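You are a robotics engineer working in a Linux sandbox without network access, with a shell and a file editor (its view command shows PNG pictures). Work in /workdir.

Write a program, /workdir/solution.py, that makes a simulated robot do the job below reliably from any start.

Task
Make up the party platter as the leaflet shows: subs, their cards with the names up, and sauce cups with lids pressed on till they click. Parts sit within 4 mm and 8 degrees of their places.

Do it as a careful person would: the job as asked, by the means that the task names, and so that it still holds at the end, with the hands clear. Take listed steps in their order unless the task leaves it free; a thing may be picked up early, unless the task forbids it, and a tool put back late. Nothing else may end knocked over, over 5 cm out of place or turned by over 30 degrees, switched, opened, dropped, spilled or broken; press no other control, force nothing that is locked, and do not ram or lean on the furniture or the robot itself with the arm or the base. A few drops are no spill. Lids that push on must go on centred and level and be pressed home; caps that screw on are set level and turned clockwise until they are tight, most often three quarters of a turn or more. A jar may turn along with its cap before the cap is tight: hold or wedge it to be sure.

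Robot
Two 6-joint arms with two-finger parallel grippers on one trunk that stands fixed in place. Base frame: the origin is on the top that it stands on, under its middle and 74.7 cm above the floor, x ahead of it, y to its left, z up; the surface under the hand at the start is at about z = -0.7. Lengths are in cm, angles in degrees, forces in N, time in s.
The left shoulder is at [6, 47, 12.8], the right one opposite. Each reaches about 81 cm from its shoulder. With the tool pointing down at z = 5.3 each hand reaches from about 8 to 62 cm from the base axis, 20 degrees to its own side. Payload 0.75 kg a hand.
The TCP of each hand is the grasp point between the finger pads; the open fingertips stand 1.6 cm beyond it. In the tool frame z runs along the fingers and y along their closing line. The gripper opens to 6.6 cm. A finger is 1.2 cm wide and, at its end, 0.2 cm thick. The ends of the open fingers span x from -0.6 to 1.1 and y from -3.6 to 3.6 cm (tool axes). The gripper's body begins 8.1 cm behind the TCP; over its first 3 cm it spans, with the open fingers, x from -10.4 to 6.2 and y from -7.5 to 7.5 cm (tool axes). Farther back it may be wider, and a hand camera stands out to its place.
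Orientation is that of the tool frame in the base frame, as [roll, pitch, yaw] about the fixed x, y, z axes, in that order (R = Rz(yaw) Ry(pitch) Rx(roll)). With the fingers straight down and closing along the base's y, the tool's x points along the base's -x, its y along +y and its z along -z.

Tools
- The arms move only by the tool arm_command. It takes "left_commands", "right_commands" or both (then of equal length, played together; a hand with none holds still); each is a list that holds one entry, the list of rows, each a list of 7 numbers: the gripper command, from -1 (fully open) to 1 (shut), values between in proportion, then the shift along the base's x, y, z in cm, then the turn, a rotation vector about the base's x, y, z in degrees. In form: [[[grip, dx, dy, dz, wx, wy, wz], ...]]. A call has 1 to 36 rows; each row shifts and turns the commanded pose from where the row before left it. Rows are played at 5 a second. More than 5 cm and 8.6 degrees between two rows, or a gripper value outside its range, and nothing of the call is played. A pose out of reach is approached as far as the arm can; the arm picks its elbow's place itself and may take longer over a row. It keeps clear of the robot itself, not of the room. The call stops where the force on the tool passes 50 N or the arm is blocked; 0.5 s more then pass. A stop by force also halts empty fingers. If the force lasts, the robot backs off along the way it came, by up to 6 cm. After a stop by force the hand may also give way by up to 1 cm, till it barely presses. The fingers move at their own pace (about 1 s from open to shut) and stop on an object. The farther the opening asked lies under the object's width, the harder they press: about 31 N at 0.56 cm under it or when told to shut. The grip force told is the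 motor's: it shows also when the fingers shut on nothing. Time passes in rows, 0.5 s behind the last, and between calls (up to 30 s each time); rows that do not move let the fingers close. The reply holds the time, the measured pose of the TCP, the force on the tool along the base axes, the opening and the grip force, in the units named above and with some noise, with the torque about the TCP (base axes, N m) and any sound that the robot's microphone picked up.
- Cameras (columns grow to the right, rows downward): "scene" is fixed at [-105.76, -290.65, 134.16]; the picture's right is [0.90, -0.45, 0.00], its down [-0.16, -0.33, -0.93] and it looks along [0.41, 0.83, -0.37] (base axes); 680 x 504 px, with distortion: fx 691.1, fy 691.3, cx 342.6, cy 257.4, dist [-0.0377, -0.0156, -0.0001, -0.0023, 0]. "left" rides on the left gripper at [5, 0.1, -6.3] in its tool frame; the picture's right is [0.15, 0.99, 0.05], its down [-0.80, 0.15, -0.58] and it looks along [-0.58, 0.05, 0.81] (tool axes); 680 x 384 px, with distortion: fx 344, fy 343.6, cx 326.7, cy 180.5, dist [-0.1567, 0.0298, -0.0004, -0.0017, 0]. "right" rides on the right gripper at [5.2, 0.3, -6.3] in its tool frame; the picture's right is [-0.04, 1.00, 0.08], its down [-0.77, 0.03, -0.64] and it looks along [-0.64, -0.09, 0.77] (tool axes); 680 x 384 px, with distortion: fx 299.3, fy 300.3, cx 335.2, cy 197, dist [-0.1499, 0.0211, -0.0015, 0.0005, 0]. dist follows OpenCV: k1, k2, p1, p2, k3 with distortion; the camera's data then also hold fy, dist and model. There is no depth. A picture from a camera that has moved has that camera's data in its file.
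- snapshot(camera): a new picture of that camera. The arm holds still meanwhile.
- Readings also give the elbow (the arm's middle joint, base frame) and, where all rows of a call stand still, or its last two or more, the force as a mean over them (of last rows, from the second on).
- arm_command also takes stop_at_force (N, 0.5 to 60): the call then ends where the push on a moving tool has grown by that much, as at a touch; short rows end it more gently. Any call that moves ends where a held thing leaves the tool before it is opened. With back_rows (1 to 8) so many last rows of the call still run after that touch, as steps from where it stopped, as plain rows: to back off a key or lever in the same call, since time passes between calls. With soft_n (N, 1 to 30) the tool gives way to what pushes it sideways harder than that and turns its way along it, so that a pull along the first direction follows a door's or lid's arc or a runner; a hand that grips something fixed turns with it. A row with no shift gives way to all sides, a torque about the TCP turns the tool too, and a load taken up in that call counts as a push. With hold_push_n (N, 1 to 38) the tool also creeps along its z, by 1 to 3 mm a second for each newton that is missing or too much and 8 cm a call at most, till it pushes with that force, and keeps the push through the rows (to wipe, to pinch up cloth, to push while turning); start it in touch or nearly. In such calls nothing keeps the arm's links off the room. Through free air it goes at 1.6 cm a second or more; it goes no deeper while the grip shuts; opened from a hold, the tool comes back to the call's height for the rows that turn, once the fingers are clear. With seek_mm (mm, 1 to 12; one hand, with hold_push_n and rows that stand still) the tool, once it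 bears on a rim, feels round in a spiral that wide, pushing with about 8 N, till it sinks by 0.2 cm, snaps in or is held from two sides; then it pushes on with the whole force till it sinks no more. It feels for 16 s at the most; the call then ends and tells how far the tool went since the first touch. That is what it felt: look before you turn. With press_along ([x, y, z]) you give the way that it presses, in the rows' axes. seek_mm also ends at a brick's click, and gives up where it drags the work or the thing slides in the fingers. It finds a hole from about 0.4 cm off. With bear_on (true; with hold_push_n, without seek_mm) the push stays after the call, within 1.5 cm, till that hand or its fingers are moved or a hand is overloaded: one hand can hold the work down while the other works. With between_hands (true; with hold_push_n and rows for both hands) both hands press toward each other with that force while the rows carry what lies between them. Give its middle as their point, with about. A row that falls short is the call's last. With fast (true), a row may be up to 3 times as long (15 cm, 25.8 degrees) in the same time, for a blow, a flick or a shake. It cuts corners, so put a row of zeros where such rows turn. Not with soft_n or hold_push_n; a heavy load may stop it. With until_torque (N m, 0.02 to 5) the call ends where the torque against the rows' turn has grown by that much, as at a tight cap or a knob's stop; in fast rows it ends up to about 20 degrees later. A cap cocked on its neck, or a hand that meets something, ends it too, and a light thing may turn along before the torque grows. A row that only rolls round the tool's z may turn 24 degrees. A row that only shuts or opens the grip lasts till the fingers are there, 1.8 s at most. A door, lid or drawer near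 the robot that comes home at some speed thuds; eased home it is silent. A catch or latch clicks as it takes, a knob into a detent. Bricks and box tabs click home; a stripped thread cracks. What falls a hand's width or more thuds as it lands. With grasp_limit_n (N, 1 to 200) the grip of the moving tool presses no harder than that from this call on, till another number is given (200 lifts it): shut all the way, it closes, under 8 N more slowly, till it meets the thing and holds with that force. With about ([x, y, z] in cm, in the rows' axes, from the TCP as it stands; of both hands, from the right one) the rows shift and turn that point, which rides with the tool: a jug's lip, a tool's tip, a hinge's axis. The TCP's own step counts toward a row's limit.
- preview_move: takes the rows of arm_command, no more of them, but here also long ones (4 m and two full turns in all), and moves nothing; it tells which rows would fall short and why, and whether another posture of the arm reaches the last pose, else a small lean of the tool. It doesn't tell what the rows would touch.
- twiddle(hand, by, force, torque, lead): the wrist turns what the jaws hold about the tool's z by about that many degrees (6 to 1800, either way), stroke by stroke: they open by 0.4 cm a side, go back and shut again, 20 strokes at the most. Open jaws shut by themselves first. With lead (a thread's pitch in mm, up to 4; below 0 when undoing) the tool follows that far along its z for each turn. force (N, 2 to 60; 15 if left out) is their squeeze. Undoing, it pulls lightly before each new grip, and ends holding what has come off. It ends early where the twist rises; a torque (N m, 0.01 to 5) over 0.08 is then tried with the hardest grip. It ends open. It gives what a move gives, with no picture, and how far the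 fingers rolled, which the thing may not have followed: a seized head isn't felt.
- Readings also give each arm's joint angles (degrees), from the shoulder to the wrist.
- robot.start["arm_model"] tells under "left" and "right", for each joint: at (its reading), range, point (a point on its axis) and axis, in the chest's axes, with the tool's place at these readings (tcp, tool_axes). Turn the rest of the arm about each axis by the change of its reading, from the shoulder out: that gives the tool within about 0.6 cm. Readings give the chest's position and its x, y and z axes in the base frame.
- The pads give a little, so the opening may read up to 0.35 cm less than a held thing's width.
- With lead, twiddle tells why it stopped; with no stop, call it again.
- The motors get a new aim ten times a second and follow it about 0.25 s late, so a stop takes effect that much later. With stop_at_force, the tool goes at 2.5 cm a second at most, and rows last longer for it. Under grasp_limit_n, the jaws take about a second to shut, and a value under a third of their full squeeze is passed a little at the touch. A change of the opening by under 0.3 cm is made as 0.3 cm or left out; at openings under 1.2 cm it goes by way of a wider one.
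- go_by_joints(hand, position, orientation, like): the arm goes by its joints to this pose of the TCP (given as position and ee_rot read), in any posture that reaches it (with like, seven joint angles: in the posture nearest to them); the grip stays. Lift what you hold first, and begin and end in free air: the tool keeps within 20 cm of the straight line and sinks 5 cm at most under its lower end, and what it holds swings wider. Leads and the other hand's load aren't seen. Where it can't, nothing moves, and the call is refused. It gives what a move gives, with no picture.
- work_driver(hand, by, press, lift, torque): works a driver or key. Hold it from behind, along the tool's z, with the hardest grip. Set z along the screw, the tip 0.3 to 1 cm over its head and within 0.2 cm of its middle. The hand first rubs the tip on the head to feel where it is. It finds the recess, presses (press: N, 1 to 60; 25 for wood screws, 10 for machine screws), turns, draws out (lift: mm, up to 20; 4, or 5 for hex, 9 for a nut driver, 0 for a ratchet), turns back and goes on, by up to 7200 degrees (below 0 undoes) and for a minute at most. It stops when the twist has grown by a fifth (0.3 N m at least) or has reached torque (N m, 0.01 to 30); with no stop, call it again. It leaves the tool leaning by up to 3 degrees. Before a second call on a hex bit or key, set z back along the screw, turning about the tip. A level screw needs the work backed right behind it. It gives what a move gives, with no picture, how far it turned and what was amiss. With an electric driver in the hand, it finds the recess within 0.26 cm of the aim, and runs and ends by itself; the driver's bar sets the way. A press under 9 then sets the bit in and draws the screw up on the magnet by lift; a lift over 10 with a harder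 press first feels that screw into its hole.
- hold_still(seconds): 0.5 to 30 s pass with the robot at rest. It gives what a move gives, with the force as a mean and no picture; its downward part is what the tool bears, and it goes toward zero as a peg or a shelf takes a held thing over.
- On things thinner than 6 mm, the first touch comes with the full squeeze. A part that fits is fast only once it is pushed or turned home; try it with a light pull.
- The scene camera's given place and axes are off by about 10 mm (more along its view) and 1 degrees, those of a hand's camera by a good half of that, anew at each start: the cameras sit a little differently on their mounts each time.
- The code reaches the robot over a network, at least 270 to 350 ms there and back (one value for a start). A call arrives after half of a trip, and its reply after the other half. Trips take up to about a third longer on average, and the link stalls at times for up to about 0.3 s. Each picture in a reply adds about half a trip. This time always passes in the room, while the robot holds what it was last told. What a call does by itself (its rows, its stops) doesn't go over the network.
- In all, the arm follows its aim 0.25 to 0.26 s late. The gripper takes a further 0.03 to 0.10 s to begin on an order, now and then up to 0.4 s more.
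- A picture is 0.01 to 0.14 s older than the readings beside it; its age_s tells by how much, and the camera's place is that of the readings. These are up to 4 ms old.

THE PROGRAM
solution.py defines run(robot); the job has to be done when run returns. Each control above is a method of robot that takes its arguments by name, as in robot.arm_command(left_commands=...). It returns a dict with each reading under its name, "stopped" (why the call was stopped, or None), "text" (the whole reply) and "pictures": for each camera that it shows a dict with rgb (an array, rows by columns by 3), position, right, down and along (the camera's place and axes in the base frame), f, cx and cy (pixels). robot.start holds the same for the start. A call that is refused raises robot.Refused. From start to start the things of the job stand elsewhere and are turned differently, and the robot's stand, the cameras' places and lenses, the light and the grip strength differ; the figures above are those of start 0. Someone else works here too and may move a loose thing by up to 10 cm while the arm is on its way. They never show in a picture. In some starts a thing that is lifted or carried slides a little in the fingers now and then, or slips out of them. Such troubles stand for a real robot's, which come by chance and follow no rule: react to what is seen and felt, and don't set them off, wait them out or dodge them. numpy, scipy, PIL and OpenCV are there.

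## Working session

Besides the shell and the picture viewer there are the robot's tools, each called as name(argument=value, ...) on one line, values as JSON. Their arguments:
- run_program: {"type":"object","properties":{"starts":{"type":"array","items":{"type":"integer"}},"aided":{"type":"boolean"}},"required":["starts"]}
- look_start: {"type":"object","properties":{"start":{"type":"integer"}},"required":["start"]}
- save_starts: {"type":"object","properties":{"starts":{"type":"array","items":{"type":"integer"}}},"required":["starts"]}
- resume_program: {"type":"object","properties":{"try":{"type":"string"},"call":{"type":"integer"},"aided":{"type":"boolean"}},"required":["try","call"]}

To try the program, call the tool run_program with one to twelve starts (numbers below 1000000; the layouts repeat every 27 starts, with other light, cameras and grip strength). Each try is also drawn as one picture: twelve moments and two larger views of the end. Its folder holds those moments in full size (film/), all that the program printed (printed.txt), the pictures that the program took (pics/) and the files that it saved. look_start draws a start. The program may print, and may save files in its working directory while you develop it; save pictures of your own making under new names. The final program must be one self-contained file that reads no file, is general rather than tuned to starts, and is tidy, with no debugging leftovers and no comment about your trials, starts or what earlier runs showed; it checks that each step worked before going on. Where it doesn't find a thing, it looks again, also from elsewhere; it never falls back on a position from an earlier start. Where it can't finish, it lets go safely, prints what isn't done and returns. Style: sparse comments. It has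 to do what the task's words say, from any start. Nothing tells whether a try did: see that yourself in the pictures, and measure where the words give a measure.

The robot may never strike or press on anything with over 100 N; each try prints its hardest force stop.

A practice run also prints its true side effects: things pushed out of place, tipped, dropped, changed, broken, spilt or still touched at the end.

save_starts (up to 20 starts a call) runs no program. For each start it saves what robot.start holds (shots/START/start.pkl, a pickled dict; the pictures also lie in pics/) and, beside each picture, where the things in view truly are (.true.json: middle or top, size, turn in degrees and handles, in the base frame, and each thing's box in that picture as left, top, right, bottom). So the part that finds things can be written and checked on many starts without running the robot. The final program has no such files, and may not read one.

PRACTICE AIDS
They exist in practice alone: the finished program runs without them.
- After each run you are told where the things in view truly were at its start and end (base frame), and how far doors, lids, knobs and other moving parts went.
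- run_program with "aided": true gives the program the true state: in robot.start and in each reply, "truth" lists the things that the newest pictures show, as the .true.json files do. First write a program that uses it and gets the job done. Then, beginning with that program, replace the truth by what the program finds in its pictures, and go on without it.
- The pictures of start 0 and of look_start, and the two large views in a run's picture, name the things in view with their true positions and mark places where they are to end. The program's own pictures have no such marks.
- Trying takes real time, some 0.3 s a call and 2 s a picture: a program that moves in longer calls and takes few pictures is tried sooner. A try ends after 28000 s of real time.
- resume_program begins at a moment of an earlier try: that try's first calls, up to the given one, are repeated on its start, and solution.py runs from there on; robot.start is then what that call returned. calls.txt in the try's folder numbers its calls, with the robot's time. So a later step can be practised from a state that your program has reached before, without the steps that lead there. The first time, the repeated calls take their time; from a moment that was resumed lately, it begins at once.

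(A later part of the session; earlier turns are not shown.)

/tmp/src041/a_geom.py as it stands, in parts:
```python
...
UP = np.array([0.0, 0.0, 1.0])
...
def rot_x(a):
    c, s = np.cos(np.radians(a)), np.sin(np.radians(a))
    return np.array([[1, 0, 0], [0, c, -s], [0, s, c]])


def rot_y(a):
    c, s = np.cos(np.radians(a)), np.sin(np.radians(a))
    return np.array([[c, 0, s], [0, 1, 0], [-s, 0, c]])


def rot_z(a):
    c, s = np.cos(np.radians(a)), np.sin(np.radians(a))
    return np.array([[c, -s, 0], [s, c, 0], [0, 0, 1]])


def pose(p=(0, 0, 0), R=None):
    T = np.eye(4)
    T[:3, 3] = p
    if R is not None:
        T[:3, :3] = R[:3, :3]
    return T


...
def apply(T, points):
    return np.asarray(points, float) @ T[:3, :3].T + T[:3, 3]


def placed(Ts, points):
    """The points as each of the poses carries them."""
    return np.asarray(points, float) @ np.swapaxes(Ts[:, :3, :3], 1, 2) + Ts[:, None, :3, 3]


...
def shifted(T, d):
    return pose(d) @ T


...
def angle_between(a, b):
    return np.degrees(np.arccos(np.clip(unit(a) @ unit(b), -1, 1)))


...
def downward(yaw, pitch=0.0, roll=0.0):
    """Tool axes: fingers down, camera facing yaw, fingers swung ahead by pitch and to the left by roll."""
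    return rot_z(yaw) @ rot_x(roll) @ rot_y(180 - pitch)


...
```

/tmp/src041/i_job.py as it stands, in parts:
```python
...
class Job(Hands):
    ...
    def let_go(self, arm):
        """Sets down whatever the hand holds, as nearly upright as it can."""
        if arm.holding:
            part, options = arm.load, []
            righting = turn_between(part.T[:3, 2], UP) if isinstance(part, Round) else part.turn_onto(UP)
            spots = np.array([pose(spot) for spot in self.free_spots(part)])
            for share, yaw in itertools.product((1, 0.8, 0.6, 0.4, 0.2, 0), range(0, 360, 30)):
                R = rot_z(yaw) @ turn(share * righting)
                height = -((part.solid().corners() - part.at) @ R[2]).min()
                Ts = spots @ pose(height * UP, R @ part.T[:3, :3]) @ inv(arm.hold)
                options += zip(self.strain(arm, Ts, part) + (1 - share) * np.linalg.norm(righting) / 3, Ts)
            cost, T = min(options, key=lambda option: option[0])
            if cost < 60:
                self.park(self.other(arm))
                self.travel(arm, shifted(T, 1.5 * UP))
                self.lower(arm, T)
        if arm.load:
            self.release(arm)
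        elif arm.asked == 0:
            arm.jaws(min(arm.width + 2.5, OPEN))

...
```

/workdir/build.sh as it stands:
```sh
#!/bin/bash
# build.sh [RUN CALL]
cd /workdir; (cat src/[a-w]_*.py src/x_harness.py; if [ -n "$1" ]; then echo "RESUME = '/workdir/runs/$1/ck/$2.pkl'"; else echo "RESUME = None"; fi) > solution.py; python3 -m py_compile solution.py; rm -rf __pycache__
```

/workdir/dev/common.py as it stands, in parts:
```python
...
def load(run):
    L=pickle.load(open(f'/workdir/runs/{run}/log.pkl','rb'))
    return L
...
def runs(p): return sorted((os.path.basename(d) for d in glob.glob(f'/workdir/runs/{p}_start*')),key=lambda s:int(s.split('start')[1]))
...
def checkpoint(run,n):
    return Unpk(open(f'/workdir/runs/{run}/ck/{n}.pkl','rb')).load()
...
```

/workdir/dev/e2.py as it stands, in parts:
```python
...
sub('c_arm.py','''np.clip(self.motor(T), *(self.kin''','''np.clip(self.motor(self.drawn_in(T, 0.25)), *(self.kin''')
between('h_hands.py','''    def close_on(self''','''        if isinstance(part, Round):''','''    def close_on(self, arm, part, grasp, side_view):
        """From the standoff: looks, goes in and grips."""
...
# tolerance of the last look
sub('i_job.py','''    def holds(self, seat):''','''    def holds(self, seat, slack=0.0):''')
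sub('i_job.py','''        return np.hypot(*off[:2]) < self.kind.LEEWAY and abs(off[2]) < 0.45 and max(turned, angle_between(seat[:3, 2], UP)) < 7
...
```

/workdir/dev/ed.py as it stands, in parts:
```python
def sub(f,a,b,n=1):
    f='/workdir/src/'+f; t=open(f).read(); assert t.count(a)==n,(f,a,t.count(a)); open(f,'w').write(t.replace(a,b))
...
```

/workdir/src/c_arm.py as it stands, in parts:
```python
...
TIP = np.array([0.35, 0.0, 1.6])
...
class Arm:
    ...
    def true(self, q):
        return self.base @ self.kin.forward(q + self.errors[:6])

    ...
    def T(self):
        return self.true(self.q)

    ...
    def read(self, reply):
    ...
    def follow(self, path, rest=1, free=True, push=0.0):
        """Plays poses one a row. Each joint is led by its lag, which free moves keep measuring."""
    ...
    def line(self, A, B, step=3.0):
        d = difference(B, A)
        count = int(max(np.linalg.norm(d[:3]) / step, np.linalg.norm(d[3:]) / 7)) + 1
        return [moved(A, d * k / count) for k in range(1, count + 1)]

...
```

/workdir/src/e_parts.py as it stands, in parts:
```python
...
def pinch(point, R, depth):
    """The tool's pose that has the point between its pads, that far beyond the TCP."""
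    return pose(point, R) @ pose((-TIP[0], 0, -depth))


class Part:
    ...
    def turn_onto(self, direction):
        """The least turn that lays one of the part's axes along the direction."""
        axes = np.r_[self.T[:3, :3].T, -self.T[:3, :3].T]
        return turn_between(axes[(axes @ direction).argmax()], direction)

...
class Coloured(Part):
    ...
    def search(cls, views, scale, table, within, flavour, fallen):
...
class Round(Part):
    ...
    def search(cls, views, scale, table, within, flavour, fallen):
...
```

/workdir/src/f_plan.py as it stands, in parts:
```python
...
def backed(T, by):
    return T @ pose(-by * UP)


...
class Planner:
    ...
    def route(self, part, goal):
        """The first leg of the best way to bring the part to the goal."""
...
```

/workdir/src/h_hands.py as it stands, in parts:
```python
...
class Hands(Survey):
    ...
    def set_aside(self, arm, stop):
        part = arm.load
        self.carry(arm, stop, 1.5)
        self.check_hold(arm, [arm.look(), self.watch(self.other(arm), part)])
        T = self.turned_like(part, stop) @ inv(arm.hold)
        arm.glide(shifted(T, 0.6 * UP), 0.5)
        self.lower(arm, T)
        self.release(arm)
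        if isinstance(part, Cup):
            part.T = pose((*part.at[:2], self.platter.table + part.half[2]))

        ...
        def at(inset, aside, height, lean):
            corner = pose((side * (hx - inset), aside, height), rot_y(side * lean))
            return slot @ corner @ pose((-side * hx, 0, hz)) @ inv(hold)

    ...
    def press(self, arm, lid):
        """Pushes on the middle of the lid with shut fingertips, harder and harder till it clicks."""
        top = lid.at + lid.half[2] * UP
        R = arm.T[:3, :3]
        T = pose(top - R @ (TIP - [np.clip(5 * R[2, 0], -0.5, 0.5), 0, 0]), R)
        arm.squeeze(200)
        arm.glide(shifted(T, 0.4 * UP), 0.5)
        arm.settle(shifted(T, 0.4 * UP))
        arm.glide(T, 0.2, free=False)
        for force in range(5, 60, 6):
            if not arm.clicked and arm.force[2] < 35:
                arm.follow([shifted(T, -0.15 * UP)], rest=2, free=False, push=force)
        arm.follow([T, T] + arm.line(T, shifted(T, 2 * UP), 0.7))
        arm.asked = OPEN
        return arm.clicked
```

View /workdir/runs/051_start131/film.png

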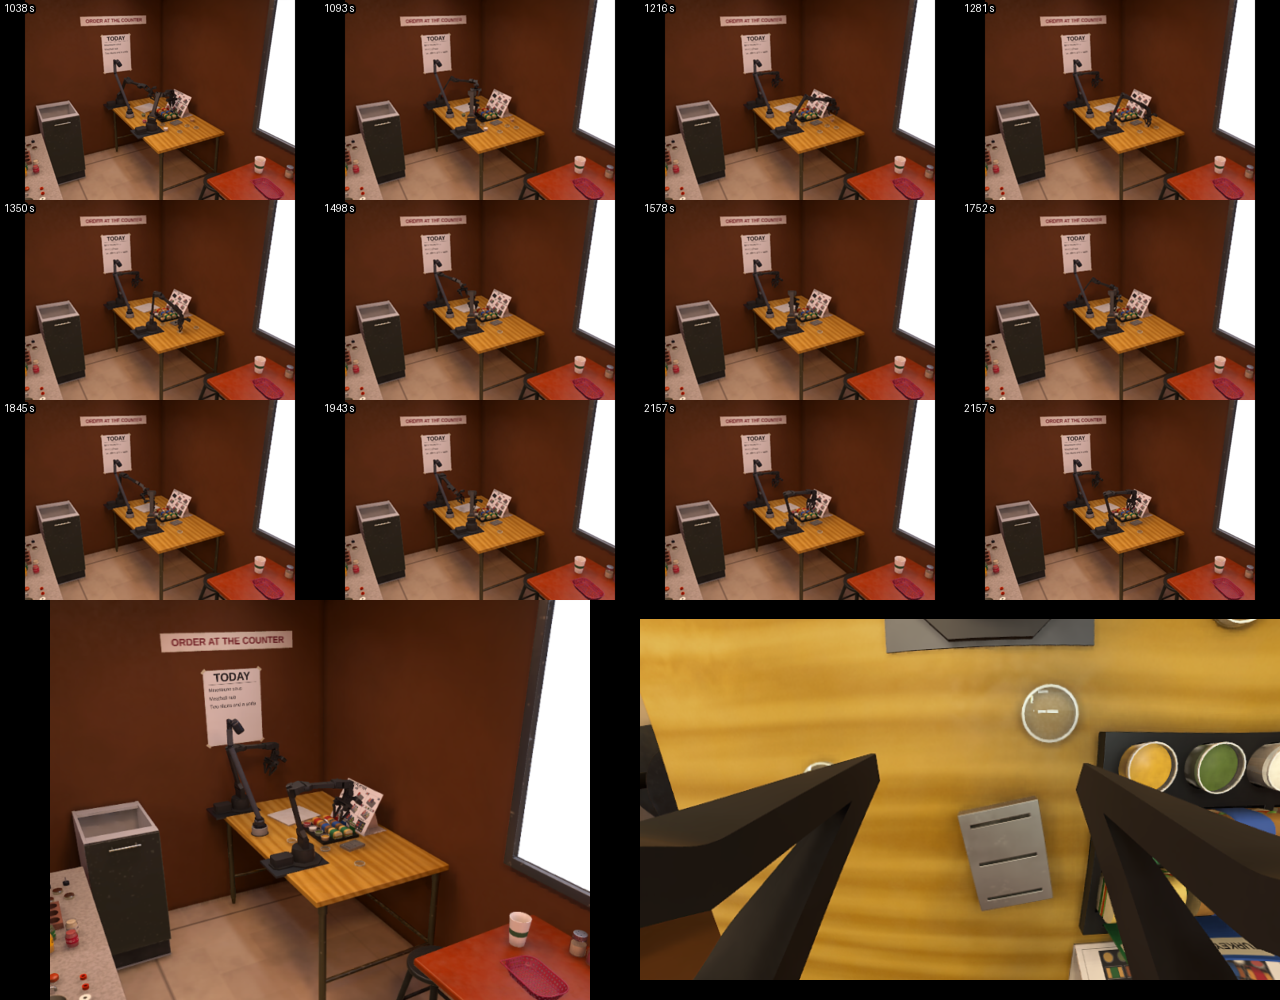

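```bash
cd /workdir && grep -l "didn't click" runs/0[2-4]*/out.txt runs/0[2-4]*/printed.txt 2>/dev/null; sed -n 86,150p src/e_parts.py; sed -n 375,452p src/e_parts.py; sed -n 492,530p src/e_parts.py
```

```text
runs/028_start5/out.txt
runs/031_start11/out.txt
    """The tool's pose that has the point between its pads, that far beyond the TCP."""
    return pose(point, R) @ pose((-TIP[0], 0, -depth))


class Part:
    """Its frame lies in its middle, z up as it is to stand. Sizes are for scale 1."""

    LEEWAY = 0.3
    # Extra cost of each grasp for taking the part, and for seating it.
    LIFTING = SEATING = 0.0
    tipped = False

    def __init__(self, T, scale, flavour=None):
        self.T, self.scale, self.flavour = T, scale, flavour
        self.half = np.array(self.HALF) * scale
        self.fit = Fit(T)
        self.seat = None

    def __str__(self):
        return f"{self.flavour or 'sauce'} {type(self).__name__.lower()}"

    @property
    def at(self):
        return self.T[:3, 3]

    @property
    def mark(self):
        """The middle of what the part is recognised by."""
        return self.at

    @property
    def opening(self):
        return min(2 * self.half[1] + 2.0, OPEN)

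    def solid(self):
        return Solid(self.T, self.half)

    def sways(self):
        return [self.T]

    def flipped(self, views, T):
        """From -1 to 1: how far the views speak for top and bottom being the other way round than at this pose."""
        return 0.0

    def end_on(self, eyes):
        """From 0 to 1: how little of the part shows from each of these places."""
        return 0.0

    def leading_in(self, Ts, grasps):
        """The poses that the hand goes through to seat the part, for each pose that it ends in."""
        return [Ts]

    def turn_onto(self, direction):
        """The least turn that lays one of the part's axes along the direction."""
        axes = np.r_[self.T[:3, :3].T, -self.T[:3, :3].T]
        return turn_between(axes[(axes @ direction).argmax()], direction)

    def model_in_grip(self, axis, width):
        return self.model

    def clamped(self, hold):
        """The nearest pose in the tool's frame that the jaws allow."""
        return hold

    def turns(self):
        return apply(self.T, self.RIM[1] * self.scale * UP)

    def white_inside(self):
        return False

    def model(self, view, eye):
        radius, height, width = np.array(self.RIM) * self.scale
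        outer, middle, inner = (Edges.circle((0, 0, height), radius + k * width / 2, 48, -1 if k > 0 else 1) for k in (1, 0, -1))
        apart = middle.facing(eye) < (-0.25 if self.white_inside() else 1)
        if width * view.f[0] * eye[2] / (eye @ eye) > 5.5:
            return [(Edges.join([outer, inner[apart]]), view.layer(pale), 5 + view.grain, "step")]
        return [(middle[apart], view.layer(pale), 3 + view.grain, "line"), (outer[~apart], view.layer(pale), 8, "step")]

    @classmethod
    def search(cls, views, scale, table, within, flavour, fallen):
        pitch, level = 0.2, table + (cls.HALF[2] + cls.RIM[1]) * scale
        around = level_grid((-3.6, 3.7), (-3.6, 3.7), 0, pitch)
        off = (np.linalg.norm(around, axis=2) - cls.RIM[0] * scale) / 0.22
        ring, disc = -off * np.exp(-off ** 2 / 2), -np.exp(-(off - 0.5) ** 2 / 2)
        kernels = [unit(around) * (profile / np.abs(profile).sum())[..., None] for profile in (ring, disc)[:1 + (cls is Cup)]]
        seeds = []
        for view in views:
            x, y, _ = view.T[:3, 3] + 15 * view.T[:3, 2]
            grid = level_grid((x - 30, x + 30), (y - 30, y + 30), level, pitch)
            tone = cv2.GaussianBlur(sample(view.layer(pale), view.project(grid)), (0, 0), 0.7)
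            slope = np.array(np.gradient(tone)) * view.sees(grid)
            slope /= np.hypot(*slope) + 2.5
            score = np.max([sum(cv2.filter2D(slope[k], -1, kernel[..., k]) for k in (0, 1)) for kernel in kernels], 0)
            peaks = (score > 0.15) & (score == cv2.dilate(score, np.ones((15, 15))))
            seeds += [seed for seed in zip(score[peaks], grid[peaks]) if within(seed[1])]
        tried, found = [], []
        for _, point in sorted(seeds, key=lambda seed: -seed[0]):
            claimed = any(np.linalg.norm(point - part.at) < 5 for part in found if part.fit.share > 0.9)
            if len(tried) < (30 if fallen else 100) and not claimed and all(np.linalg.norm(point - p) > 0.6 for p in tried):
                tried.append(point)
                part = cls(pose(point - cls.RIM[1] * scale * UP), scale, flavour)
                if part.home_in(best_views(views, point, 5), fallen) > 0.55 and abs(part.at[2] - table - part.half[2]) < 1.2:
                    found.append(part)
        return found

    def home_in(self, views, fallen):
        self.colour = self.inside(views)
        if fallen:
            Ts = [self.T @ nudge((0, 0, 0, *lean)) for lean in [(0, 0, 0)] + [25 * heading(a) for a in range(0, 360, 72)]]
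            self.fit = max((fit_edges(views, self.model, T, (1, 1, 1, 12, 12, 0.01), (12, 8, 5, 4)) for T in Ts),
                           key=lambda fit: fit.merit)
        else:
            self.fit = fit_edges(views, self.model, self.T, (0.6, 0.6, 0.04, 0.6, 0.6, 0.01), (6, 4, 4))
        self.T = self.fit.T
        if self.fit.hits <= (66 if fallen else 30):
            return 0
        self.colour = self.inside(views)
        return self.fit.share - 0.15 * fallen

    def inside(self, views, depth=0.6):
        points = apply(self.T, Edges.circle((0, 0, self.half[2] - depth), 1.3 * self.scale, 16).points)
        colours = np.vstack([chroma(sample(v.rgb, v.project(points)))[v.sees(points)] for v in views])
        return np.median(colours, 0) if len(colours) else np.ones(2)


class Cup(Round):
    HALF, RIM = (2.68, 2.68, 1.8), (2.61, 1.8, 0.22)
    STANDOFF = 3.0
    # Its foot, the top of its sauce and its rim.
    HOOPS = [Edges.circle((0, 0, z), radius, 36) for z, radius in ((-1.65, 2.13), (1.1, 2.58), (1.78, 2.63))]

    @property
    def tipped(self):
        return self.T[2, 2] < 0.75

    def grasps(self):
        most = 72 if self.tipped else 45
        return np.array([pinch((0, 0, self.half[2] - 0.15), downward(0, pitch), 0) for pitch in range(-most, most + 1, 9)])

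    def white_inside(self):
        return np.linalg.norm(self.colour - SAUCES["garlic"]) < 0.2

    def model(self, view, eye):
        return [T for _, T in sorted(guesses, key=lambda guess: -guess[0])[:15]]


class Lid(Round):
    HALF, RIM = (3.0, 3.0, 0.5), (2.825, 0.28, 0.33)
    STANDOFF = 2.0

    def grasps(self):
        return np.array([pinch((0, 0, 0.22 - self.half[2] + abs(pitch) / 130), downward(0, pitch), TIP[2])
                         for pitch in range(-36, 37, 9)])

    def model(self, view, eye):
        if eye @ eye > 130:
            return super().model(view, eye)
        hole = Edges.circle((0, 0, self.RIM[1]), 2.73, 40)
        hole.points[hole.facing(eye / self.scale) < 0, 2] = -self.HALF[2]
        edges = Edges.join([hole, Edges.circle((0, 0, self.RIM[1]), self.HALF[0], 64, -1)])
        return [(edges.scaled(self.scale), view.layer(pale), 3 + view.grain, "step")]


def distinct(parts):
    """Of finds that claim the same place, keeps the best."""
    kept = []
    for part in sorted(parts, key=lambda p: -p.fit.share * min(p.fit.hits, 90) ** 0.3):
        if all(other.solid().distance(part.at) > 1.2 and part.solid().distance(other.at) > 1.2 for other in kept):
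            kept.append(part)
    return kept


class Leaflet:
    """Its frame lies in the middle of its lower edge, with y up the sheet."""

    WIDTH, HEIGHT = 42.0, 29.7

    def __init__(self, views, platter):
        self.scale, self.T = 0.97, None
        (_, y, _), foot = platter.T[:3, 3], platter.table + 0.8
        Ts = np.array([pose((x, y + dy, foot), rot_z(yaw - 90) @ rot_x(59))
                       for x in np.arange(44, 68, 1.2) for dy in range(-20, 21, 2) for yaw in range(-16, 17, 4)])
```

```bash
cd /workdir && cat src/f_plan.py
```

```text
# ---------------------------------------------------------------- planning

class Failure(Exception):
    pass


def gaps(points, radii, solids):
    """For each set of spheres and each solid, the least distance between them, up to 6."""
    found = np.full((len(points), len(solids)), 6.0)
    low, high = points - radii[:, None] - 6, points + radii[:, None] + 6
    lowest, highest = low.min(1), high.max(1)
    for k, solid in enumerate(solids):
        extent = np.abs(solid.T[:3, :3]) @ solid.half
        near = np.all((lowest < solid.T[:3, 3] + extent) & (highest > solid.T[:3, 3] - extent), 1)
        if near.any():
            found[near, k] = np.minimum((solid.distance(points[near]) - radii).min(1), 6)
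    return found


def backed(T, by):
    return T @ pose(-by * UP)


class Leg:
    """One pick and put. Without a stop, the part is handed to the other arm."""

    COST = 4.0

    def __init__(self, cost, part, arm, grasp, stop, last):
        self.cost, self.part, self.arm, self.grasp, self.stop, self.last = cost, part, arm, grasp, stop, last


class Planner:
    """Knows what stands where, and finds grasps, ways and places to look from."""

    # How much higher a way runs than it must, and how much nearer to the shoulder.
    DETOURS = ((0, 0), (2.5, 0), (5.5, 0), (2.5, 7), (5.5, 7), (9, 0), (0, 14), (5.5, 14), (9, 14), (5.5, -8), (9, 22))

    def __init__(self, robot):
        self.arms = [Arm(robot, name) for name in HANDS]
        self.platter = Platter(pose((0, 0, 1.2)), 0.96)
        self.parts, self.fixtures, self.rack, self.board = [], [], {}, None
        self.failed_at, self.reserved = [], []

    def other(self, arm):
        return self.arms[arm is self.arms[0]]

    def robot_solids(self):
        """The mast, drawn out backwards as neither arm gets round it, and the arms' stands."""
        return [Solid(pose(), (5.9, 5.9, 5), 5.9), Solid(pose((-37, 0, 0)), (40, 4.5, 70), 4.5)] + [
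            Solid(pose(arm.kin.shoulder * [1, 1, 0]), half, rounding)
            for arm in self.arms for half, rounding in (((10.5, 11, 0.1), 0), ((8, 8, 15), 8))]

    def fences(self):
        """The room's walls may stand anywhere beyond the things."""
        far = np.array([part.at for part in self.parts] + [(64, 53, 0), (64, -56, 0)])
        return [Solid(pose(way * ((far @ way).max() + 60)), (50, 50, 90) + 99 * np.abs(np.cross(way, UP)))
                for way in map(heading, (0, 90, -90))]

    def obstacles(self, but=None):
        loose = [part.solid() for part in self.parts if part is not but and all(part is not arm.load for arm in self.arms)]
        return [*loose, self.platter.solid(), *self.fixtures, *self.rack.values(), *self.reserved, *self.fences()]

    def strain(self, arm, Ts, part=None, width=None, margin=0.0):
        """How awkward each pose of the hand is; infinite where it can't be had."""
        cost = np.full(len(Ts), np.inf)
        ok = (Ts[:, 2, 2] < -0.55) & (np.abs(Ts[:, 2, 1]) < (0.3 if part and part.tipped else 1))
        for probe in (Ts, shifted(Ts, 2.5 * UP)):
            if ok.any():
                ok[ok] = arm.reaches(probe[ok], 0.45, 4.5)
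        if ok.any():
            Ts = Ts[ok]
            tight = sum(~arm.reaches(probe, slack, spare) for probe in (Ts, shifted(Ts, 3 * UP), backed(Ts, 5))
                        for slack, spare in ((0.9, 10), (0.6, 7)))
            points, radii = arm.spheres(Ts, width, loaded=part is None)
            room = np.c_[gaps(points, radii, self.obstacles(part)),
                         (points[..., 2] - radii)[:, radii > 1].min(1) - self.platter.table] - margin
            room = np.c_[room, arm.off_base(Ts, width) - margin / 2]
            lean = np.degrees(np.arccos(np.clip(-Ts[:, 2, 2], -1, 1)))
            cost[ok] = 3 * tight + (lean / 32) ** 2 + 5 * np.minimum(Ts[:, 2, 0], 0) ** 2 + (arm.motor(Ts)[:, 5] / 220) ** 2 \
                + np.exp((np.linalg.norm(arm.kin.wrist(Ts), axis=1) - 60) / 1.5) \
                + np.where(room < -0.6, np.inf, 2 * np.exp(-np.maximum(room, -1) / 0.35)).sum(1) \
                + sum(1.5 * np.exp(-np.sum(((Ts - T) / [0.3, 0.3, 0.3, 10]) ** 2, (1, 2))) for T in self.failed_at)
        return cost

    def grip_costs(self, part, poses, width, seating=False):
        """By pose of the part, arm, grasp and turn that leaves the part looking alike."""
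        Ts = np.array(poses)[:, None, None] @ part.turns() @ part.grasps()[:, None]
        stages = np.array(part.leading_in(Ts, part.grasps()[:, None]) if seating else [Ts])
        return np.stack([self.strain(arm, stages.reshape(-1, 4, 4), part, width).reshape(stages.shape[:4]).mean(0)
                         for arm in self.arms], 1)

    def free_spots(self, part):
        spots = level_grid((9, 50), (-42, 42.1), self.platter.table, 1.5).reshape(-1, 3)
        room = np.min([solid.distance(spots * [1, 1, 0] + solid.T[2, 3] * UP * (solid.T[2, 3] < 6))
                       for solid in self.obstacles(part) + [self.board]], 0) - np.hypot(*part.half[:2])
        chosen = []
        for k in np.argsort(np.abs(spots[:, 1]) / 3 - np.minimum(room, 3)):
            if room[k] > 0.5 and len(chosen) < 12 and all(
                    np.linalg.norm(spots[k] - spot) > 4 + abs(spot[1]) / 6 for spot in chosen):
                chosen.append(spots[k])
        return chosen

    def stops(self, part):
        """Poses in which the part can be set down on its way."""
        if isinstance(part, Card):
            return []
        chosen = self.free_spots(part)
        if isinstance(part, Round):
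            # A cup that is let go on the edge of its foot rights itself.
            leaning = [pose(part.half[0] * UP, rot_z(yaw) @ rot_y(28)) for yaw in range(0, 360, 45) if part.tipped]
            return [shifted(T, spot) for spot in chosen for T in [pose(part.half[2] * UP)] + leaning]
        lying = [pose(part.half[2] * UP, rot_z(yaw)) for yaw in range(0, 180, 22)]
        on_end = [pose(part.half[0] * UP, rot_z(yaw) @ rot_y(90)) for yaw in range(0, 360, 30)]
        over_wells = [self.platter.T @ pose(np.multiply(well, part.scale)) @ lying[0] for well in Platter.WELLS]
        return [shifted(T, spot) for spot in chosen for T in lying + on_end * int(part.T[2, 2] < 0.8)] + [
            T for T in over_wells if all(other.solid().distance(T[:3, 3]) > 4.3 * part.scale for other in self.parts)]

    def route(self, part, goal):
        """The first leg of the best way to bring the part to the goal."""
        here = self.grip_costs(part, [part.T], part.opening)[0]
        first, stops = here.min(2) + part.LIFTING, [goal]
        there = self.grip_costs(part, stops, part.opening - 0.6, True).min(3) + part.SEATING
        if (first + there).min() > Leg.COST + 1 and (more := self.stops(part)):
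            stops += more
            there = np.r_[there, self.grip_costs(part, more, part.opening).min(3)]
        to_go = np.r_[0, np.full(len(stops) - 1, np.inf)]
        for _ in range(3):
            onward = (there + to_go[:, None, None]).min(0)
            to_go[1:] = Leg.COST + (there + onward).min((1, 2))[1:]
        totals = first + there + to_go[:, None, None]
        if isinstance(part, Card):
            totals = np.r_[totals, [first + Card.GIVING + Leg.COST + (there[0] + Card.TAKING).min(1)[::-1, None]]]
            stops.append(None)
        stop, arm, grasp = np.unravel_index(totals.argmin(), totals.shape)
        return Leg(totals.min(), part, self.arms[arm], part.turns()[here[arm, grasp].argmin()] @ part.grasps()[grasp],
                   stops[stop], stop == 0)

    def raised(self, arm, T, level):
        points, radii = arm.spheres(T[None])
        return arm.drawn_in(shifted(T, max(level - (points[0, :, 2] - radii).min(), 0) * UP), 0.7)

    def way(self, arm, T):
        """The risk and the poses of the best way up, over the things and down."""
        mate = self.other(arm).solids()
        solids = self.obstacles() + mate
        tops = [part.solid().corners()[:, 2].max() for part in self.parts
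                if part.seat is None and part is not arm.load and not isinstance(part, Card)]
        level, ways = max(tops + [self.platter.table + 3.5]) + 2.0, []
        for higher, inward in self.DETOURS:
            A, B = (self.raised(arm, end, level + higher) for end in (arm.T, T))
            up, down = ([arm.drawn_in(P, 0.5) for P in arm.line(end, pose([*end[:2, 3], top[2, 3]], end), 2.0)]
                        for end, top in ((arm.T, A), (T, B)))
            probes = np.array([A] + arm.arc(A, B, inward, 3))
            room = np.r_[np.minimum(gaps(*arm.spheres(probes), solids).min(1), arm.off_base(probes) + 1),
                         gaps(*arm.spheres(np.array(up + down)), mate).min(1)]
            risk = np.sum(np.maximum(2 - room, 0) ** 3) / 2 + 2 * np.sum(~arm.reaches(probes, 0.3, 3.0))
            ways.append((risk + 0.1 * len(ways), up + [A] + arm.arc(A, B, inward) + down[::-1]))
            if risk < 0.1:
                break
        return min(ways, key=lambda way: way[0])

    def travel(self, arm, T):
        d = difference(T, arm.T)
        if np.hypot(*d[:2]) < 2.5 and np.linalg.norm(d[3:]) < 14:
            return arm.glide(T, 1.0)
        path = [P for P in self.way(arm, T)[1] if np.linalg.norm(difference(P, T)) > 0.5]
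        arm.follow(path + [moved(path[-1], share * difference(T, path[-1])) for share in (0.5, 0.8, 0.94, 1)])

    def vantage(self, arm, point, distance, dislike=None):
        """A pose from which the hand's camera shows the point. dislike gives further costs of poses."""
        ahead, mate = bearing(point - arm.kin.shoulder), self.other(arm)
        options = np.array(list(itertools.product((1, 1.35, 1.8, 2.3), (1.6, -0.6), range(-160, 161, 20), range(-45, 55, 14))))
        Ts = np.array([arm.aimed_at(point, distance * farther, downward(ahead + yaw, pitch), x)
                       for farther, x, yaw, pitch in options])
        cost = self.strain(arm, Ts, margin=2.0) / 3 + 3 * options[:, 0] + 0.8 * (options[:, 1] < 0)
        Ts, cost = Ts[cost < 40], cost[cost < 40]
        if not len(Ts):
            return self.home(arm)
        # Either hand has to be able to rise past the other.
        room = [gaps(*arm.spheres(shifted(Ts, by)), mate.solids()).min(1) + np.linalg.norm(by) / 10
                for by in [5 * mate.T[:3, 2], *np.outer(range(-8, 17, 4), UP)]]
        cost += np.exp(5 - 1.3 * np.min(room, 0)) + np.abs(arm.motor(Ts) - arm.q).max(1) / 300
        return Ts[np.argmin(cost + (dislike(Ts) if dislike else 0))] if cost.min() < 40 else self.home(arm)

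    @staticmethod
    def home(arm):
        return arm.spot(-4, 22, 22, 0, -20)

    def park(self, arm):
        """Takes the arm home, after the other one if that stands in its way."""
        if np.linalg.norm(difference(arm.T, self.home(arm))) > 8:
            mate, risk = self.other(arm), self.way(arm, self.home(arm))[0]
            if risk > 12 and np.linalg.norm((arm.T - mate.T)[:2, 3]) < 25 and self.way(mate, self.home(mate))[0] < risk / 2:
                self.travel(mate, self.home(mate))
            self.travel(arm, self.home(arm))
```

```bash
cd /workdir && sed -n 355,376p src/e_parts.py; grep -n "def spheres" -A32 src/c_arm.py; grep -n "^TIP\|^OPEN" src/*.py; grep -n "def downward" -A4 src/*.py; grep -n "didn't click" -B14 runs/031_start11/out.txt | cut -c1-150; sed -n '/^686 release/,/didn.t click/p' runs/051_start131/out.txt | cut -c1-150; grep -n "click" -B12 runs/040_start131/out.txt | cut -c1-150 | head -30; ls runs/051_start131/pics | head -50 | tr '\n' ' '
```

```text
            # Seen edge on: both sides of the near edges, and the far end of the top.
            label, end = label[label.facing(eye) > 0], -np.sign(eye[0])
            label.points[:, 1] *= 1.1
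            parts = [Edges(rim.points, rim.along, (0, front, 0))[near], Edges(label.points, label.along, (0, -front, 0)),
                     Edges([(end * self.HALF[0], 0, self.HALF[2])] * 4, (0, 1, 0), (-end, 0, 0))]
        else:
            parts = [rim, label]
        return [(Edges.join(parts).scaled(self.scale), view.layer(tinted, self.flavour), 25, "tint")]


class Round(Part):
    """A part that is found by its white rim, given by radius, height and width."""

    ALIKE, SQUEEZE, BROADSIDE, PLAY = 15, 4.5, 0, (0.6, 0.6, 0.2, 0.5, 0.5, 0.01)

    def solid(self):
        return Solid(self.T, self.half, self.half[0])

    @property
    def mark(self):
        return apply(self.T, self.RIM[1] * self.scale * UP)

118:    def spheres(self, Ts, width=None, loaded=True):
119-        """Centres, for each of the poses, and radii of spheres round the hand, its load and the forearm."""
120-        spheres = hand_spheres(width or max(self.width, self.asked))
121-        if self.load and loaded:
122-            spheres = np.r_[spheres, self.load_points(pose()) @ np.eye(3, 4)]
123-        out = self.kin.wrist(Ts)[:, None]
124-        forearm = self.kin.shoulder + out * (1 - np.outer([0.12, 0.24, 0.36], [1, 1, 0]))
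125-        return np.hstack([placed(Ts, spheres[:, :3]), forearm]), np.r_[spheres[:, 3], 4, 4, 4]
126-
127-    def off_base(self, Ts, width=None):
128-        """For each pose, the room between the hand and the zone that the robot keeps free round the shoulder."""
129-        room, spheres = np.full(len(Ts), 6.0), hand_spheres(width or max(self.width, self.asked))
130-        near = np.linalg.norm((Ts[:, :3, 3] - self.kin.shoulder)[:, :2], axis=1) < 28
131-        if near.any():
132-            as_read = np.array([self.kin.forward(q) for q in self.motor(Ts[near])])
133-            zone = Solid(pose(self.kin.shoulder * [1, 1, 0]), self.ZONE, self.ZONE[0])
134-            room[near] = gaps(placed(as_read, spheres[:, :3]), spheres[:, 3], [zone])[:, 0]
135-        return room
136-
137-    def solids(self, fingers=True):
138-        points = self.kin.chain(self.q)[1]
139-        fore = pose((points[2] + points[3]) / 2, rot_z(self.q[0]) @ rot_y(self.q[1] + self.q[2]))
140-        boxes = [((0, 0, -9), (2.7, 7.7, 1.6), 1), ((5.1, 0, -8.3), (2.4, 2.3, 2.4), 1),
141-                 ((-8, 0, -12), (4, 2.6, 2.8), 2), ((0, 0, -17), (4.5, 4.5, 7.5), 4)]
142-        for side in (1, -1) * fingers:
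143-            boxes += [((0.2, side * (self.width / 2 + y), z), (x, y, height), 0)
144-                      for x, y, z, height in ((0.9, 0.4, 0.7, 0.9), (1.5, 0.9, -1.4, 1.2), (2.5, 1.8, -5.0, 2.4))]
145-        return [Solid(self.T @ pose(at), half, rounding) for at, half, rounding in boxes] + [
146-            Solid(fore, (4.5, 4.5, self.kin.fore / 2 + 3), 4)]
147-
148-    def hulls(self):
149-        return [solid.corners() for solid in self.solids(False)] + [apply(self.T, body) for body in finger_bodies(self.width)]
150-
src/c_arm.py:5:OPEN = 6.6
src/c_arm.py:6:TIP = np.array([0.35, 0.0, 1.6])
src/a_geom.py:103:def downward(yaw, pitch=0.0, roll=0.0):
src/a_geom.py-104-    """Tool axes: fingers down, camera facing yaw, fingers swung ahead by pitch and to the left by roll."""
src/a_geom.py-105-    return rot_z(yaw) @ rot_x(roll) @ rot_y(180 - pitch)
src/a_geom.py-106-
src/a_geom.py-107-
272-678     check_hold sauce lid r 1 86 0.75 [ 0.02  0.02  0.15  0.23 -0.69 -0.  ] | err [-0.03  0.    0.23] yaw -0 tilt 1/0
273-678     platter_in  r 7 103 1.0 [-0.05  0.02  0.13 -0.27  0.3   0.17] | err [0.02 0.02 0.13] yaw 0 tilt 0/0
274-678     platter_in  l 7 31 1.0 [-0.01  0.    0.13 -0.22  0.33 -0.05] | err [0.06 0.   0.13] yaw -0 tilt 0/0
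275-685       move 2 [-0.11  0.02  0.05  0.08  0.1  -0.1 ] F [0. 1. 2.] 
276-686       move 2 [-0.04 -0.01  0.02  0.15  0.03 -0.01] F [0. 1. 2.] 
277-686 release w 5.3
278-693       move 2 [-0.02  0.05  0.03  0.23  0.12 -0.18] F [1. 1. 2.] 
279-694       move 1 [-0.07 -0.01 -0.07  0.18  0.15 -0.19] F [1. 0. 7.] 5
280-695       move 1 [-0.05  0.   -0.08  0.23  0.11 -0.19] F [-3. -3.  9.] 10
281-696       move 1 [-0.02  0.03 -0.1   0.18  0.16 -0.09] F [-2. -2. 14.] 15
282-697       move 1 [-0.02  0.03 -0.09  0.17  0.16 -0.1 ] F [ 0.  0. 12.] 21
283-698       move 1 [-0.02 -0.03 -0.09 -0.02  0.12 -0.17] F [ 0.  1. 13.] 27
284-699       move 1 [-0.06 -0.07 -0.11 -0.16  0.25  0.03] F [ 0.  1. 18.] 33
285-700       move 1 [-0.05 -0.06 -0.12 -0.17  0.16  0.11] F [ 1.  2. 22.] 39
286:Trying again: the lid of the honey mustard cup didn't click
686 release w 5.91
696       move 2 [-0.04 -0.03 -0.09 -0.33  0.23 -0.02] F [-1. -2.  2.] 
697       move 1 [-0.09 -0.09 -0.1  -0.41  0.29  0.  ] F [ 3.  4. -0.] 5
698       move 1 [-0.17 -0.26 -0.44 -0.51  0.35  0.01] F [2. 2. 1.] 11
699       move 1 [-0.15 -0.23 -0.44 -0.43  0.3   0.01] F [-1. -1.  2.] 17
700       move 1 [-0.16 -0.25 -0.47 -0.53  0.35  0.01] F [-2. -3.  7.] 23
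701       move 1 [-0.15 -0.25 -0.47 -0.78  0.48 -0.01] F [-2. -4. 14.] 29
702       move 1 [-0.15 -0.24 -0.47 -0.72  0.55  0.02] F [-1. -2. 20.] 35
703       move 1 [-0.14 -0.22 -0.48 -0.66  0.5  -0.18] F [ 0. -0. 27.] 41
704       move 1 [-0.14 -0.22 -0.48 -0.66  0.51 -0.08] F [ 0. -0. 31.] 47
705       move 1 [-0.13 -0.23 -0.47 -0.63  0.52 -0.12] F [ 1.  0. 36.] 53
Trying again: the lid of the marinara cup didn't click
1000_right.json 1000_right.png 1003_right.json 1003_right.png 1011_left.json 1011_left.png 1012_right.json 1012_right.png 1019_left.json 1019_left.png 1020_right.json 1020_right.png 1031_left.json 1031_left.png 1032_right.json 1032_right.png 1057_right.json 1057_right.png 1059_right.json 1059_right.png 1069_left.json 1069_left.png 1070_right.json 1070_right.png 1079_left.json 1079_left.png 1080_right.json 1080_right.png 1089_left.json 1089_left.png 1090_right.json 1090_right.png 635_left.json 635_left.png 638_right.json 638_right.png 640_right.json 640_right.png 651_right.json 651_right.png 653_right.json 653_right.png 655_right.json 655_right.png 657_right.json 657_right.png 659_right.json 659_right.png 661_right.json 661_right.png 
```

```bash
cd /workdir && grep "didn't click" -B1 runs/051_start131/out.txt | grep move | cut -c1-110; python3 - <<'E'
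import glob,json,collections,re
c=collections.Counter()
for f in glob.glob('shots/*/pics/*scene*.true.json'):
    d=json.load(open(f)); d=d if isinstance(d,list) else d.get('things',d)
    for t in d:
        if 'lid' in t['name'] or 'cup' in t['name']: c[t['name'][-3:],t.get('tilt')]+=1
print(c)
zs=[]
for f in glob.glob('runs/0[34][0-9]_*/out.txt'):
    if not 33<=int(f[5:8])<=40: continue
    L=open(f).read().split('\n')
    for i,l in enumerate(L):
        if 'click' in l and '!!' in l:
            m=re.search(r'move 1 \[(.*?)\] F',L[i-1])
            if m: zs.append(float(m.group(1).split()[2]))
import numpy as np
print(len(zs),np.percentile(zs,[0,1,5,50,95,100]))
E
grep -n "def placed" -A6 src/b_vision.py; sed -n 150,156p src/e_parts.py
```

```text
705       move 1 [-0.13 -0.23 -0.47 -0.63  0.52 -0.12] F [ 1.  0. 36.] 53
741       move 1 [-0.06 -0.18 -0.47 -0.13  0.49 -0.3 ] F [ 2.  2. 38.] 59
792       move 1 [-0.14 -0.12 -0.48 -0.26  0.53 -0.19] F [ 1. -0. 36.] 59
840       move 1 [-0.13 -0.28 -0.57 -0.55  0.28  0.08] F [ 0. -0. 38.] 59
928       move 1 [-0.1  -0.23 -0.58 -0.6   0.27 -0.05] F [ 1.  2. 39.] 59
984       move 1 [-0.1  -0.19 -0.36 -0.38  0.44 -0.07] F [ 2.  3. 39.] 53
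Counter({('cup', 0): 366, ('lid', 0): 233})
122:    def placed(self, T):
123-        return Edges(apply(T, self.points), self.along @ T[:3, :3].T, self.bright @ T[:3, :3].T)
124-
125-    @staticmethod
126-    def join(parts):
127-        return Edges(*(np.vstack([getattr(p, name) for p in parts]) for name in ("points", "along", "bright")))
128-
    def turns(self):
        return np.array([pose(R=rot_z(yaw)) for yaw in range(0, 360, self.ALIKE)])


class Coloured(Part):
    """A part that is found by its flavour's colour."""
Traceback (most recent call last):
  File "<stdin>", line 17, in <module>
IndexError: index -1 is out of bounds for axis 0 with size 0
```

```bash
cd /workdir && rm -rf /tmp/src051 && cp -r src /tmp/src051 && cd dev && cat common.py | head -60 && python3 - <<'E'
from ed import *
sub('e_parts.py','''    @property
    def tipped(self):
        return self.T[2, 2] < 0.75

    def grasps(self):
        most''','''    def grasps(self):
        most''')
sub('e_parts.py','''    def white_inside(self):
        return False
''','''    @property
    def tipped(self):
        return self.T[2, 2] < 0.75

    def white_inside(self):
        return False
''')
sub('e_parts.py','''    STANDOFF = 3.0
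    # Its foot''','''    STANDOFF, RIGHTING = 3.0, 28
    # Its foot''')
sub('e_parts.py','''    STANDOFF = 2.0

    def grasps(self):
        return np.array([pinch((0, 0, 0.22 - self.half[2] + abs(pitch) / 130), downward(0, pitch), TIP[2])
                         for pitch in range(-36, 37, 9)])

    def model(self, view, eye):
        if eye @ eye > 130:''','''    STANDOFF, RIGHTING = 2.0, 68
    # Turns the lid over, its skirt staying where it was.
    OVER = pose(-0.21 * UP, rot_x(180))

    def grasps(self):
        turning = [self.OVER @ pinch(-0.1 * UP, downward(0, -pitch), 1.0) for pitch in (50, 55, 60) if self.T[2, 2] < 0]
        return np.array([pinch((0, 0, 0.22 - self.half[2] + abs(pitch) / 130), downward(0, pitch), TIP[2])
                         for pitch in range(-36, 37, 9)] + turning)

    def model(self, view, eye):
        if eye[2] < self.OVER[2, 3]:
            return [(edges.placed(self.OVER), *rest) for edges, *rest in self.model(view, apply(self.OVER, eye))]
        if eye @ eye > 130:''')
sub('f_plan.py','''        ok = (Ts[:, 2, 2] < -0.55) & (np.abs(Ts[:, 2, 1]) < (0.3 if part and part.tipped else 1))''',
'''        ok = (Ts[:, 2, 2] < -0.45) & (np.abs(Ts[:, 2, 1]) < 0.3) if part and part.tipped else Ts[:, 2, 2] < -0.55''')
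sub('f_plan.py','''            # A cup that is let go on the edge of its foot rights itself.
            leaning = [pose(part.half[0] * UP, rot_z(yaw) @ rot_y(28)) for yaw in range(0, 360, 45) if part.tipped]''',
'''            # Let go on the edge of its foot, leaning no more than this, it rights itself.
            leaning = [pose(part.half[0] * UP, rot_z(yaw) @ rot_y(part.RIGHTING)) for yaw in range(0, 360, 45) if part.tipped]''')
E
```

```text
import sys, pickle, glob, json, os
sys.path.insert(0,'/workdir/dev')
from mont import mont
for _f in sorted(glob.glob('/workdir/src/[a-w]_*.py')):
    exec(compile(open(_f).read(),_f,'exec'))
np.set_printoptions(precision=2,suppress=True,linewidth=200)
def load(run):
    L=pickle.load(open(f'/workdir/runs/{run}/log.pkl','rb'))
    return L
def bgr(rgb): return np.ascontiguousarray(rgb[...,::-1])
def Tcam(c): return pose(c['position'],Rotation.from_matrix(np.c_[c['right'],c['down'],c['along']]).as_matrix())
def Tread(r,h): return pose(r[h+'_position'],Rotation.from_euler('xyz',r[h+'_ee_rot'],degrees=True).as_matrix())
def proj(c,T,P):
    Q=apply(inv(T),P); x=Q[...,0]/Q[...,2]; y=Q[...,1]/Q[...,2]
    k1,k2,p1,p2,k3=c['dist']; r2=x*x+y*y; g=1+k1*r2+k2*r2*r2
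    return np.stack([(x*g+2*p1*x*y+p2*(r2+2*x*x))*c['f']+c['cx'],(y*g+p1*(r2+2*y*y)+2*p2*x*y)*c['fy']+c['cy']],-1)
class _R: pass
def world(run):
    L=load(run); r=_R(); r.start=L['start']
    arms=[Arm(r,h) for h in HANDS]
    for a,e in zip(arms,L['errors']): a.set_errors(e)
    views=[]
    for d in L['views']:
        v=View.__new__(View); v.__dict__.update(d); v.layers={}; v.grey=as_bytes(v.rgb.astype(np.float32).mean(2)); v.free=np.ones(v.grey.shape,np.uint8)
        arms[HANDS.index(v.hand)].locate(v); views.append(v)
    return L,arms,views,Platter(*L['platter'])
def runs(p): return sorted((os.path.basename(d) for d in glob.glob(f'/workdir/runs/{p}_start*')),key=lambda s:int(s.split('start')[1]))
def truths(L,pl):
    tp=[t for t in L['truth'] if 'platter' in t['name']][0]
    off=pl.T[:3,3]-tp['centre']-np.array([0,0,pl.HEIGHT*pl.scale/2])
    return [dict(t,c=np.array(t['centre'])+off) for t in L['truth']]
def draw(im,v,model,T,col=(0,255,255),k=1):
    for e,*_ in model(v,apply(inv(T),v.T[:3,3])):
        P=apply(T,e.points)
        for p in v.project(P)[v.sees(P)]: cv2.circle(im,tuple(np.round(((p+.5)*k-.5)*8).astype(int)),10,col,-1,cv2.LINE_AA,3)
class Unpk(pickle.Unpickler):
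    def persistent_load(s, n): return None if n == 'spy' else globals()[n]
def picture_of(run, n, cache={}):
    if run not in cache:
        cache[run]={}
        for h in HANDS:
            shots=[int(l.split()[0]) for l in open(f'/workdir/runs/{run}/log.txt') if l.split()[1]=='snapshot' and h in l]
            files=sorted(glob.glob(f'/workdir/runs/{run}/pics/*_{h}.png'),key=lambda f:int(os.path.basename(f).split('_')[0]))
            cache[run].update(zip(shots,files[-len(shots):]))
    return np.ascontiguousarray(cv2.imread(cache[run][n])[...,::-1])
def records(run):
    f=open(f'/workdir/runs/{run}/rec.pkl','rb'); seen={}
    while True:
        try: r=Unpk(f).load()
        except EOFError: return
        if r['name']=='platter_in': seen.setdefault(r['n'],r['fit'].T)
        r['P']=seen.get(r['n']); r['run']=run
        yield r
def views_of(r):
    out=[]
    for d in r['views']:
        v=View.__new__(View); v.__dict__.update(d); v.rgb=picture_of(r['run'],v.n); v.layers={}; v.grey=as_bytes(v.rgb.astype(np.float32).mean(2)); v.free=cv2.imdecode(d['free'],0); out.append(v)
    return out
def checkpoint(run,n):
    return Unpk(open(f'/workdir/runs/{run}/ck/{n}.pkl','rb')).load()
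```

```bash
cd /workdir/dev && python3 - <<'E'
from ed import *
sub('h_hands.py','''        if isinstance(part, Cup):
            part.T = pose((*part.at[:2], self.platter.table + part.half[2]))''','''        if isinstance(part, Round):
            part.T = pose((*backed(part.T, 0.85 * part.half[0])[:2, 3], self.platter.table + part.half[2]))''')
sub('h_hands.py','''        arm.follow([T, T] + arm.line(T, shifted(T, 2 * UP), 0.7))
''','''        if not arm.clicked and arm.T[2, 3] < T[2, 3] - 0.38:
            # The fingertips have gone into its hollow side.
            lid.T = lid.T @ lid.OVER
        arm.follow([T, T] + arm.line(T, shifted(T, 2 * UP), 0.7))
''')
sub('i_job.py','''if isinstance(part, Round) else part.turn_onto(UP)''','''if isinstance(part, Cup) else part.turn_onto(UP)''')
E
cat > flip.py <<'E'
from common import *
import re,time
for run in runs('040')+runs('039'):
    ns=[int(l.split()[0]) for l in open(f'/workdir/runs/{run}/out.txt') if 'make_leg == lid' in l]
    if not ns: continue
    try: job,steps,_=checkpoint(run,ns[0])
    except Exception as e: print(run,e); continue
    job.reserved=[]; out=[]; t=time.time()
    for (place,) in job.steps[-4:]:
        lid=[p for p in job.parts if isinstance(p,Lid)][0]; goal=job.platter.T@place.T
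        lid.T=shifted(goal,0.6*UP)@lid.OVER
        leg=job.route(lid,goal)
        out.append(f"{leg.cost:5.0f} {leg.arm.name[0]} g{angle_between(leg.grasp[:3,2],UP):.0f} s{angle_between(leg.stop[:3,2],UP):.0f}")
    print(run,job.platter.T[:2,3],*out,round(time.time()-t),sep=' | ')
E
python3 flip.py
```

```text
040_start112 | [41.96 -1.36] |    20 r g50 s68 |    20 r g50 s68 |    20 l g55 s68 |    19 l g55 s68 | 1
040_start115 | [ 40.31 -14.47] |    19 l g55 s68 |    19 r g55 s68 |    19 r g55 s68 |    19 r g55 s68 | 1
040_start116 | [37.47  7.86] |    19 l g55 s68 |    19 l g55 s68 |    19 l g55 s68 |    19 r g55 s68 | 1
040_start118 | [39.3   0.23] |    19 l g55 s68 |    19 l g55 s68 |    19 r g55 s68 |    19 r g55 s68 | 1
040_start121 | [38.8  0.8] |    19 l g55 s68 |    19 l g55 s68 |    19 r g55 s68 |    19 r g55 s68 | 1
040_start122 | [39.69 11.06] |    19 l g55 s68 |    19 l g55 s68 |    19 l g55 s68 |    19 r g55 s68 | 1
040_start124 | [ 31.6 -19.7] |    19 l g55 s68 |    19 r g55 s68 |    19 r g55 s68 |    19 r g55 s68 | 1
040_start126 | [38.93 15.52] |    19 l g55 s68 |    19 l g55 s68 |    19 l g55 s68 |    19 l g55 s68 | 1
040_start127 | [41.23  6.21] |    19 l g55 s68 |    19 l g55 s68 |    19 r g55 s68 |    19 r g55 s68 | 1
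040_start131 | [ 38.52 -19.31] |    19 r g55 s68 |    19 r g55 s68 |    19 r g55 s68 |    19 r g55 s68 | 1
040_start133 | [41.41 -9.87] |    19 l g55 s68 |    19 r g55 s68 |    19 r g55 s68 |    19 r g55 s68 | 1
040_start134 | [ 36.31 -13.68] |    19 l g55 s68 |    19 l g55 s68 |    19 r g55 s68 |    19 r g55 s68 | 1
039_start108 | [35.55 -4.02] |    19 l g55 s68 |    19 l g55 s68 |    19 r g55 s68 |    19 r g55 s68 | 1
039_start113 | [32.85 -4.27] |    19 l g55 s68 |    19 r g55 s68 |    19 l g55 s68 |    19 r g55 s68 | 1
039_start115 | [ 40.37 -14.39] |    19 l g55 s68 |    19 r g55 s68 |    19 r g55 s68 |    19 r g55 s68 | 1
039_start117 | [ 38.48 -11.12] |    19 l g55 s68 |    19 r g55 s68 |    19 r g55 s68 |    19 r g55 s68 | 1
039_start120 | [37.95  4.89] |    19 l g55 s68 |    19 l g55 s68 |    19 r g55 s68 |    19 r g55 s68 | 1
039_start123 | [36.68 11.63] |    19 l g55 s68 |    19 l g55 s68 |    19 l g55 s68 |    19 r g55 s68 | 1
039_start125 | [37.46 -2.88] |    19 l g55 s68 |    19 r g55 s68 |    19 r g55 s68 |    19 r g55 s68 | 1
039_start128 | [32.94 -7.91] |    19 l g55 s68 |    19 l g55 s68 |    19 r g55 s68 |    19 r g55 s68 | 1
039_start129 | [39.43 -5.34] |    19 l g55 s68 |    19 r g55 s68 |    19 r g55 s68 |    19 r g55 s68 | 1
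039_start132 | [40.53 -1.57] |    19 l g55 s68 |    19 l g55 s68 |    19 r g55 s68 |    19 r g55 s68 | 1
```

```bash
cd /workdir && head -3 runs/051_start131/calls.txt | cut -c1-150; tail -2 runs/051_start131/calls.txt | cut -c1-150; ls runs/051_start131/ck; ./build.sh 051_start131 649
```

```text
1 1.3 s arm_command
2 4.6 s arm_command
3 4.9 s snapshot
1030 2152.3 s arm_command
1031 2157.0 s arm_command
576.pkl
597.pkl
616.pkl
632.pkl
649.pkl
706.pkl
742.pkl
793.pkl
841.pkl
891.pkl
929.pkl
985.pkl
```

resume_program(try="051_start131", call=649, aided=true)

```text
start 131: the program ran to its end; ended at 2794 s after 603 calls; force stops 0; side effects: none; picture: runs/052_start131/film.png
truly, at the start (base frame, cm): party platter middle [38.4, -19.6, 0.6], turned -90.0 degrees; ham sub middle [31.9, 37.9, 2.3], turned 11.0 degrees; ham sub middle [14.9, 14.6, 2.3], turned -77.0 degrees; ham card middle [39.8, -45.4, 4.1], turned 101.0 degrees; turkey sub middle [49.0, 17.4, 3.0], turned -15.0 degrees; turkey sub middle [45.8, 26.9, 3.1], turned -25.0 degrees; turkey card middle [35.1, -46.3, 4.1], turned 101.0 degrees; veggie sub middle [40.8, 9.2, 3.5], turned -35.0 degrees; veggie sub middle [26.7, 17.2, 3.5], turned -80.0 degrees; veggie card middle [44.4, -44.5, 4.1], turned 101.0 degrees; marinara sauce cup middle [7.7, -25.7, 1.5], turned 12.0 degrees; garlic sauce cup middle [19.3, -55.8, 1.5], turned -46.0 degrees; pesto sauce cup middle [15.3, -7.5, 1.5], turned -99.0 degrees; honey mustard sauce cup middle [59.9, -49.6, 1.5], turned 148.0 degrees; sauce lid middle [30.9, -66.5, 0.3], turned -68.0 degrees; sauce lid middle [53.1, -67.0, 0.3], turned -33.0 degrees
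truly, at the end (base frame, cm): party platter middle [38.5, -19.5, 0.6], turned -90.0 degrees; ham sub middle [44.6, -9.3, 2.7], turned 90.0 degrees; ham sub middle [37.2, -9.2, 2.7], turned 89.0 degrees; ham card middle [49.7, -9.3, 4.1], turned 90.0 degrees; turkey sub middle [37.2, -19.4, 2.7], turned -90.0 degrees; turkey sub middle [44.6, -19.5, 2.7], turned -91.0 degrees; turkey card middle [49.6, -19.5, 4.1], turned -90.0 degrees; veggie sub middle [37.2, -29.8, 2.7], turned -90.0 degrees; veggie sub middle [44.6, -29.9, 2.7], turned -90.0 degrees; veggie card middle [49.5, -29.9, 4.1], turned -90.0 degrees; marinara sauce cup middle [8.5, -17.5, 2.3], turned 125.0 degrees; garlic sauce cup middle [29.5, -15.7, 2.0], turned -46.0 degrees; pesto sauce cup middle [29.4, -23.5, 2.0], turned -133.0 degrees; honey mustard sauce cup middle [29.4, -31.2, 2.0], turned -137.0 degrees; sauce lid middle [29.5, -15.7, 3.6], turned -173.0 degrees; sauce lid middle [29.4, -23.5, 3.6], turned 111.0 degrees
Not done: lid of the honey mustard cup
```

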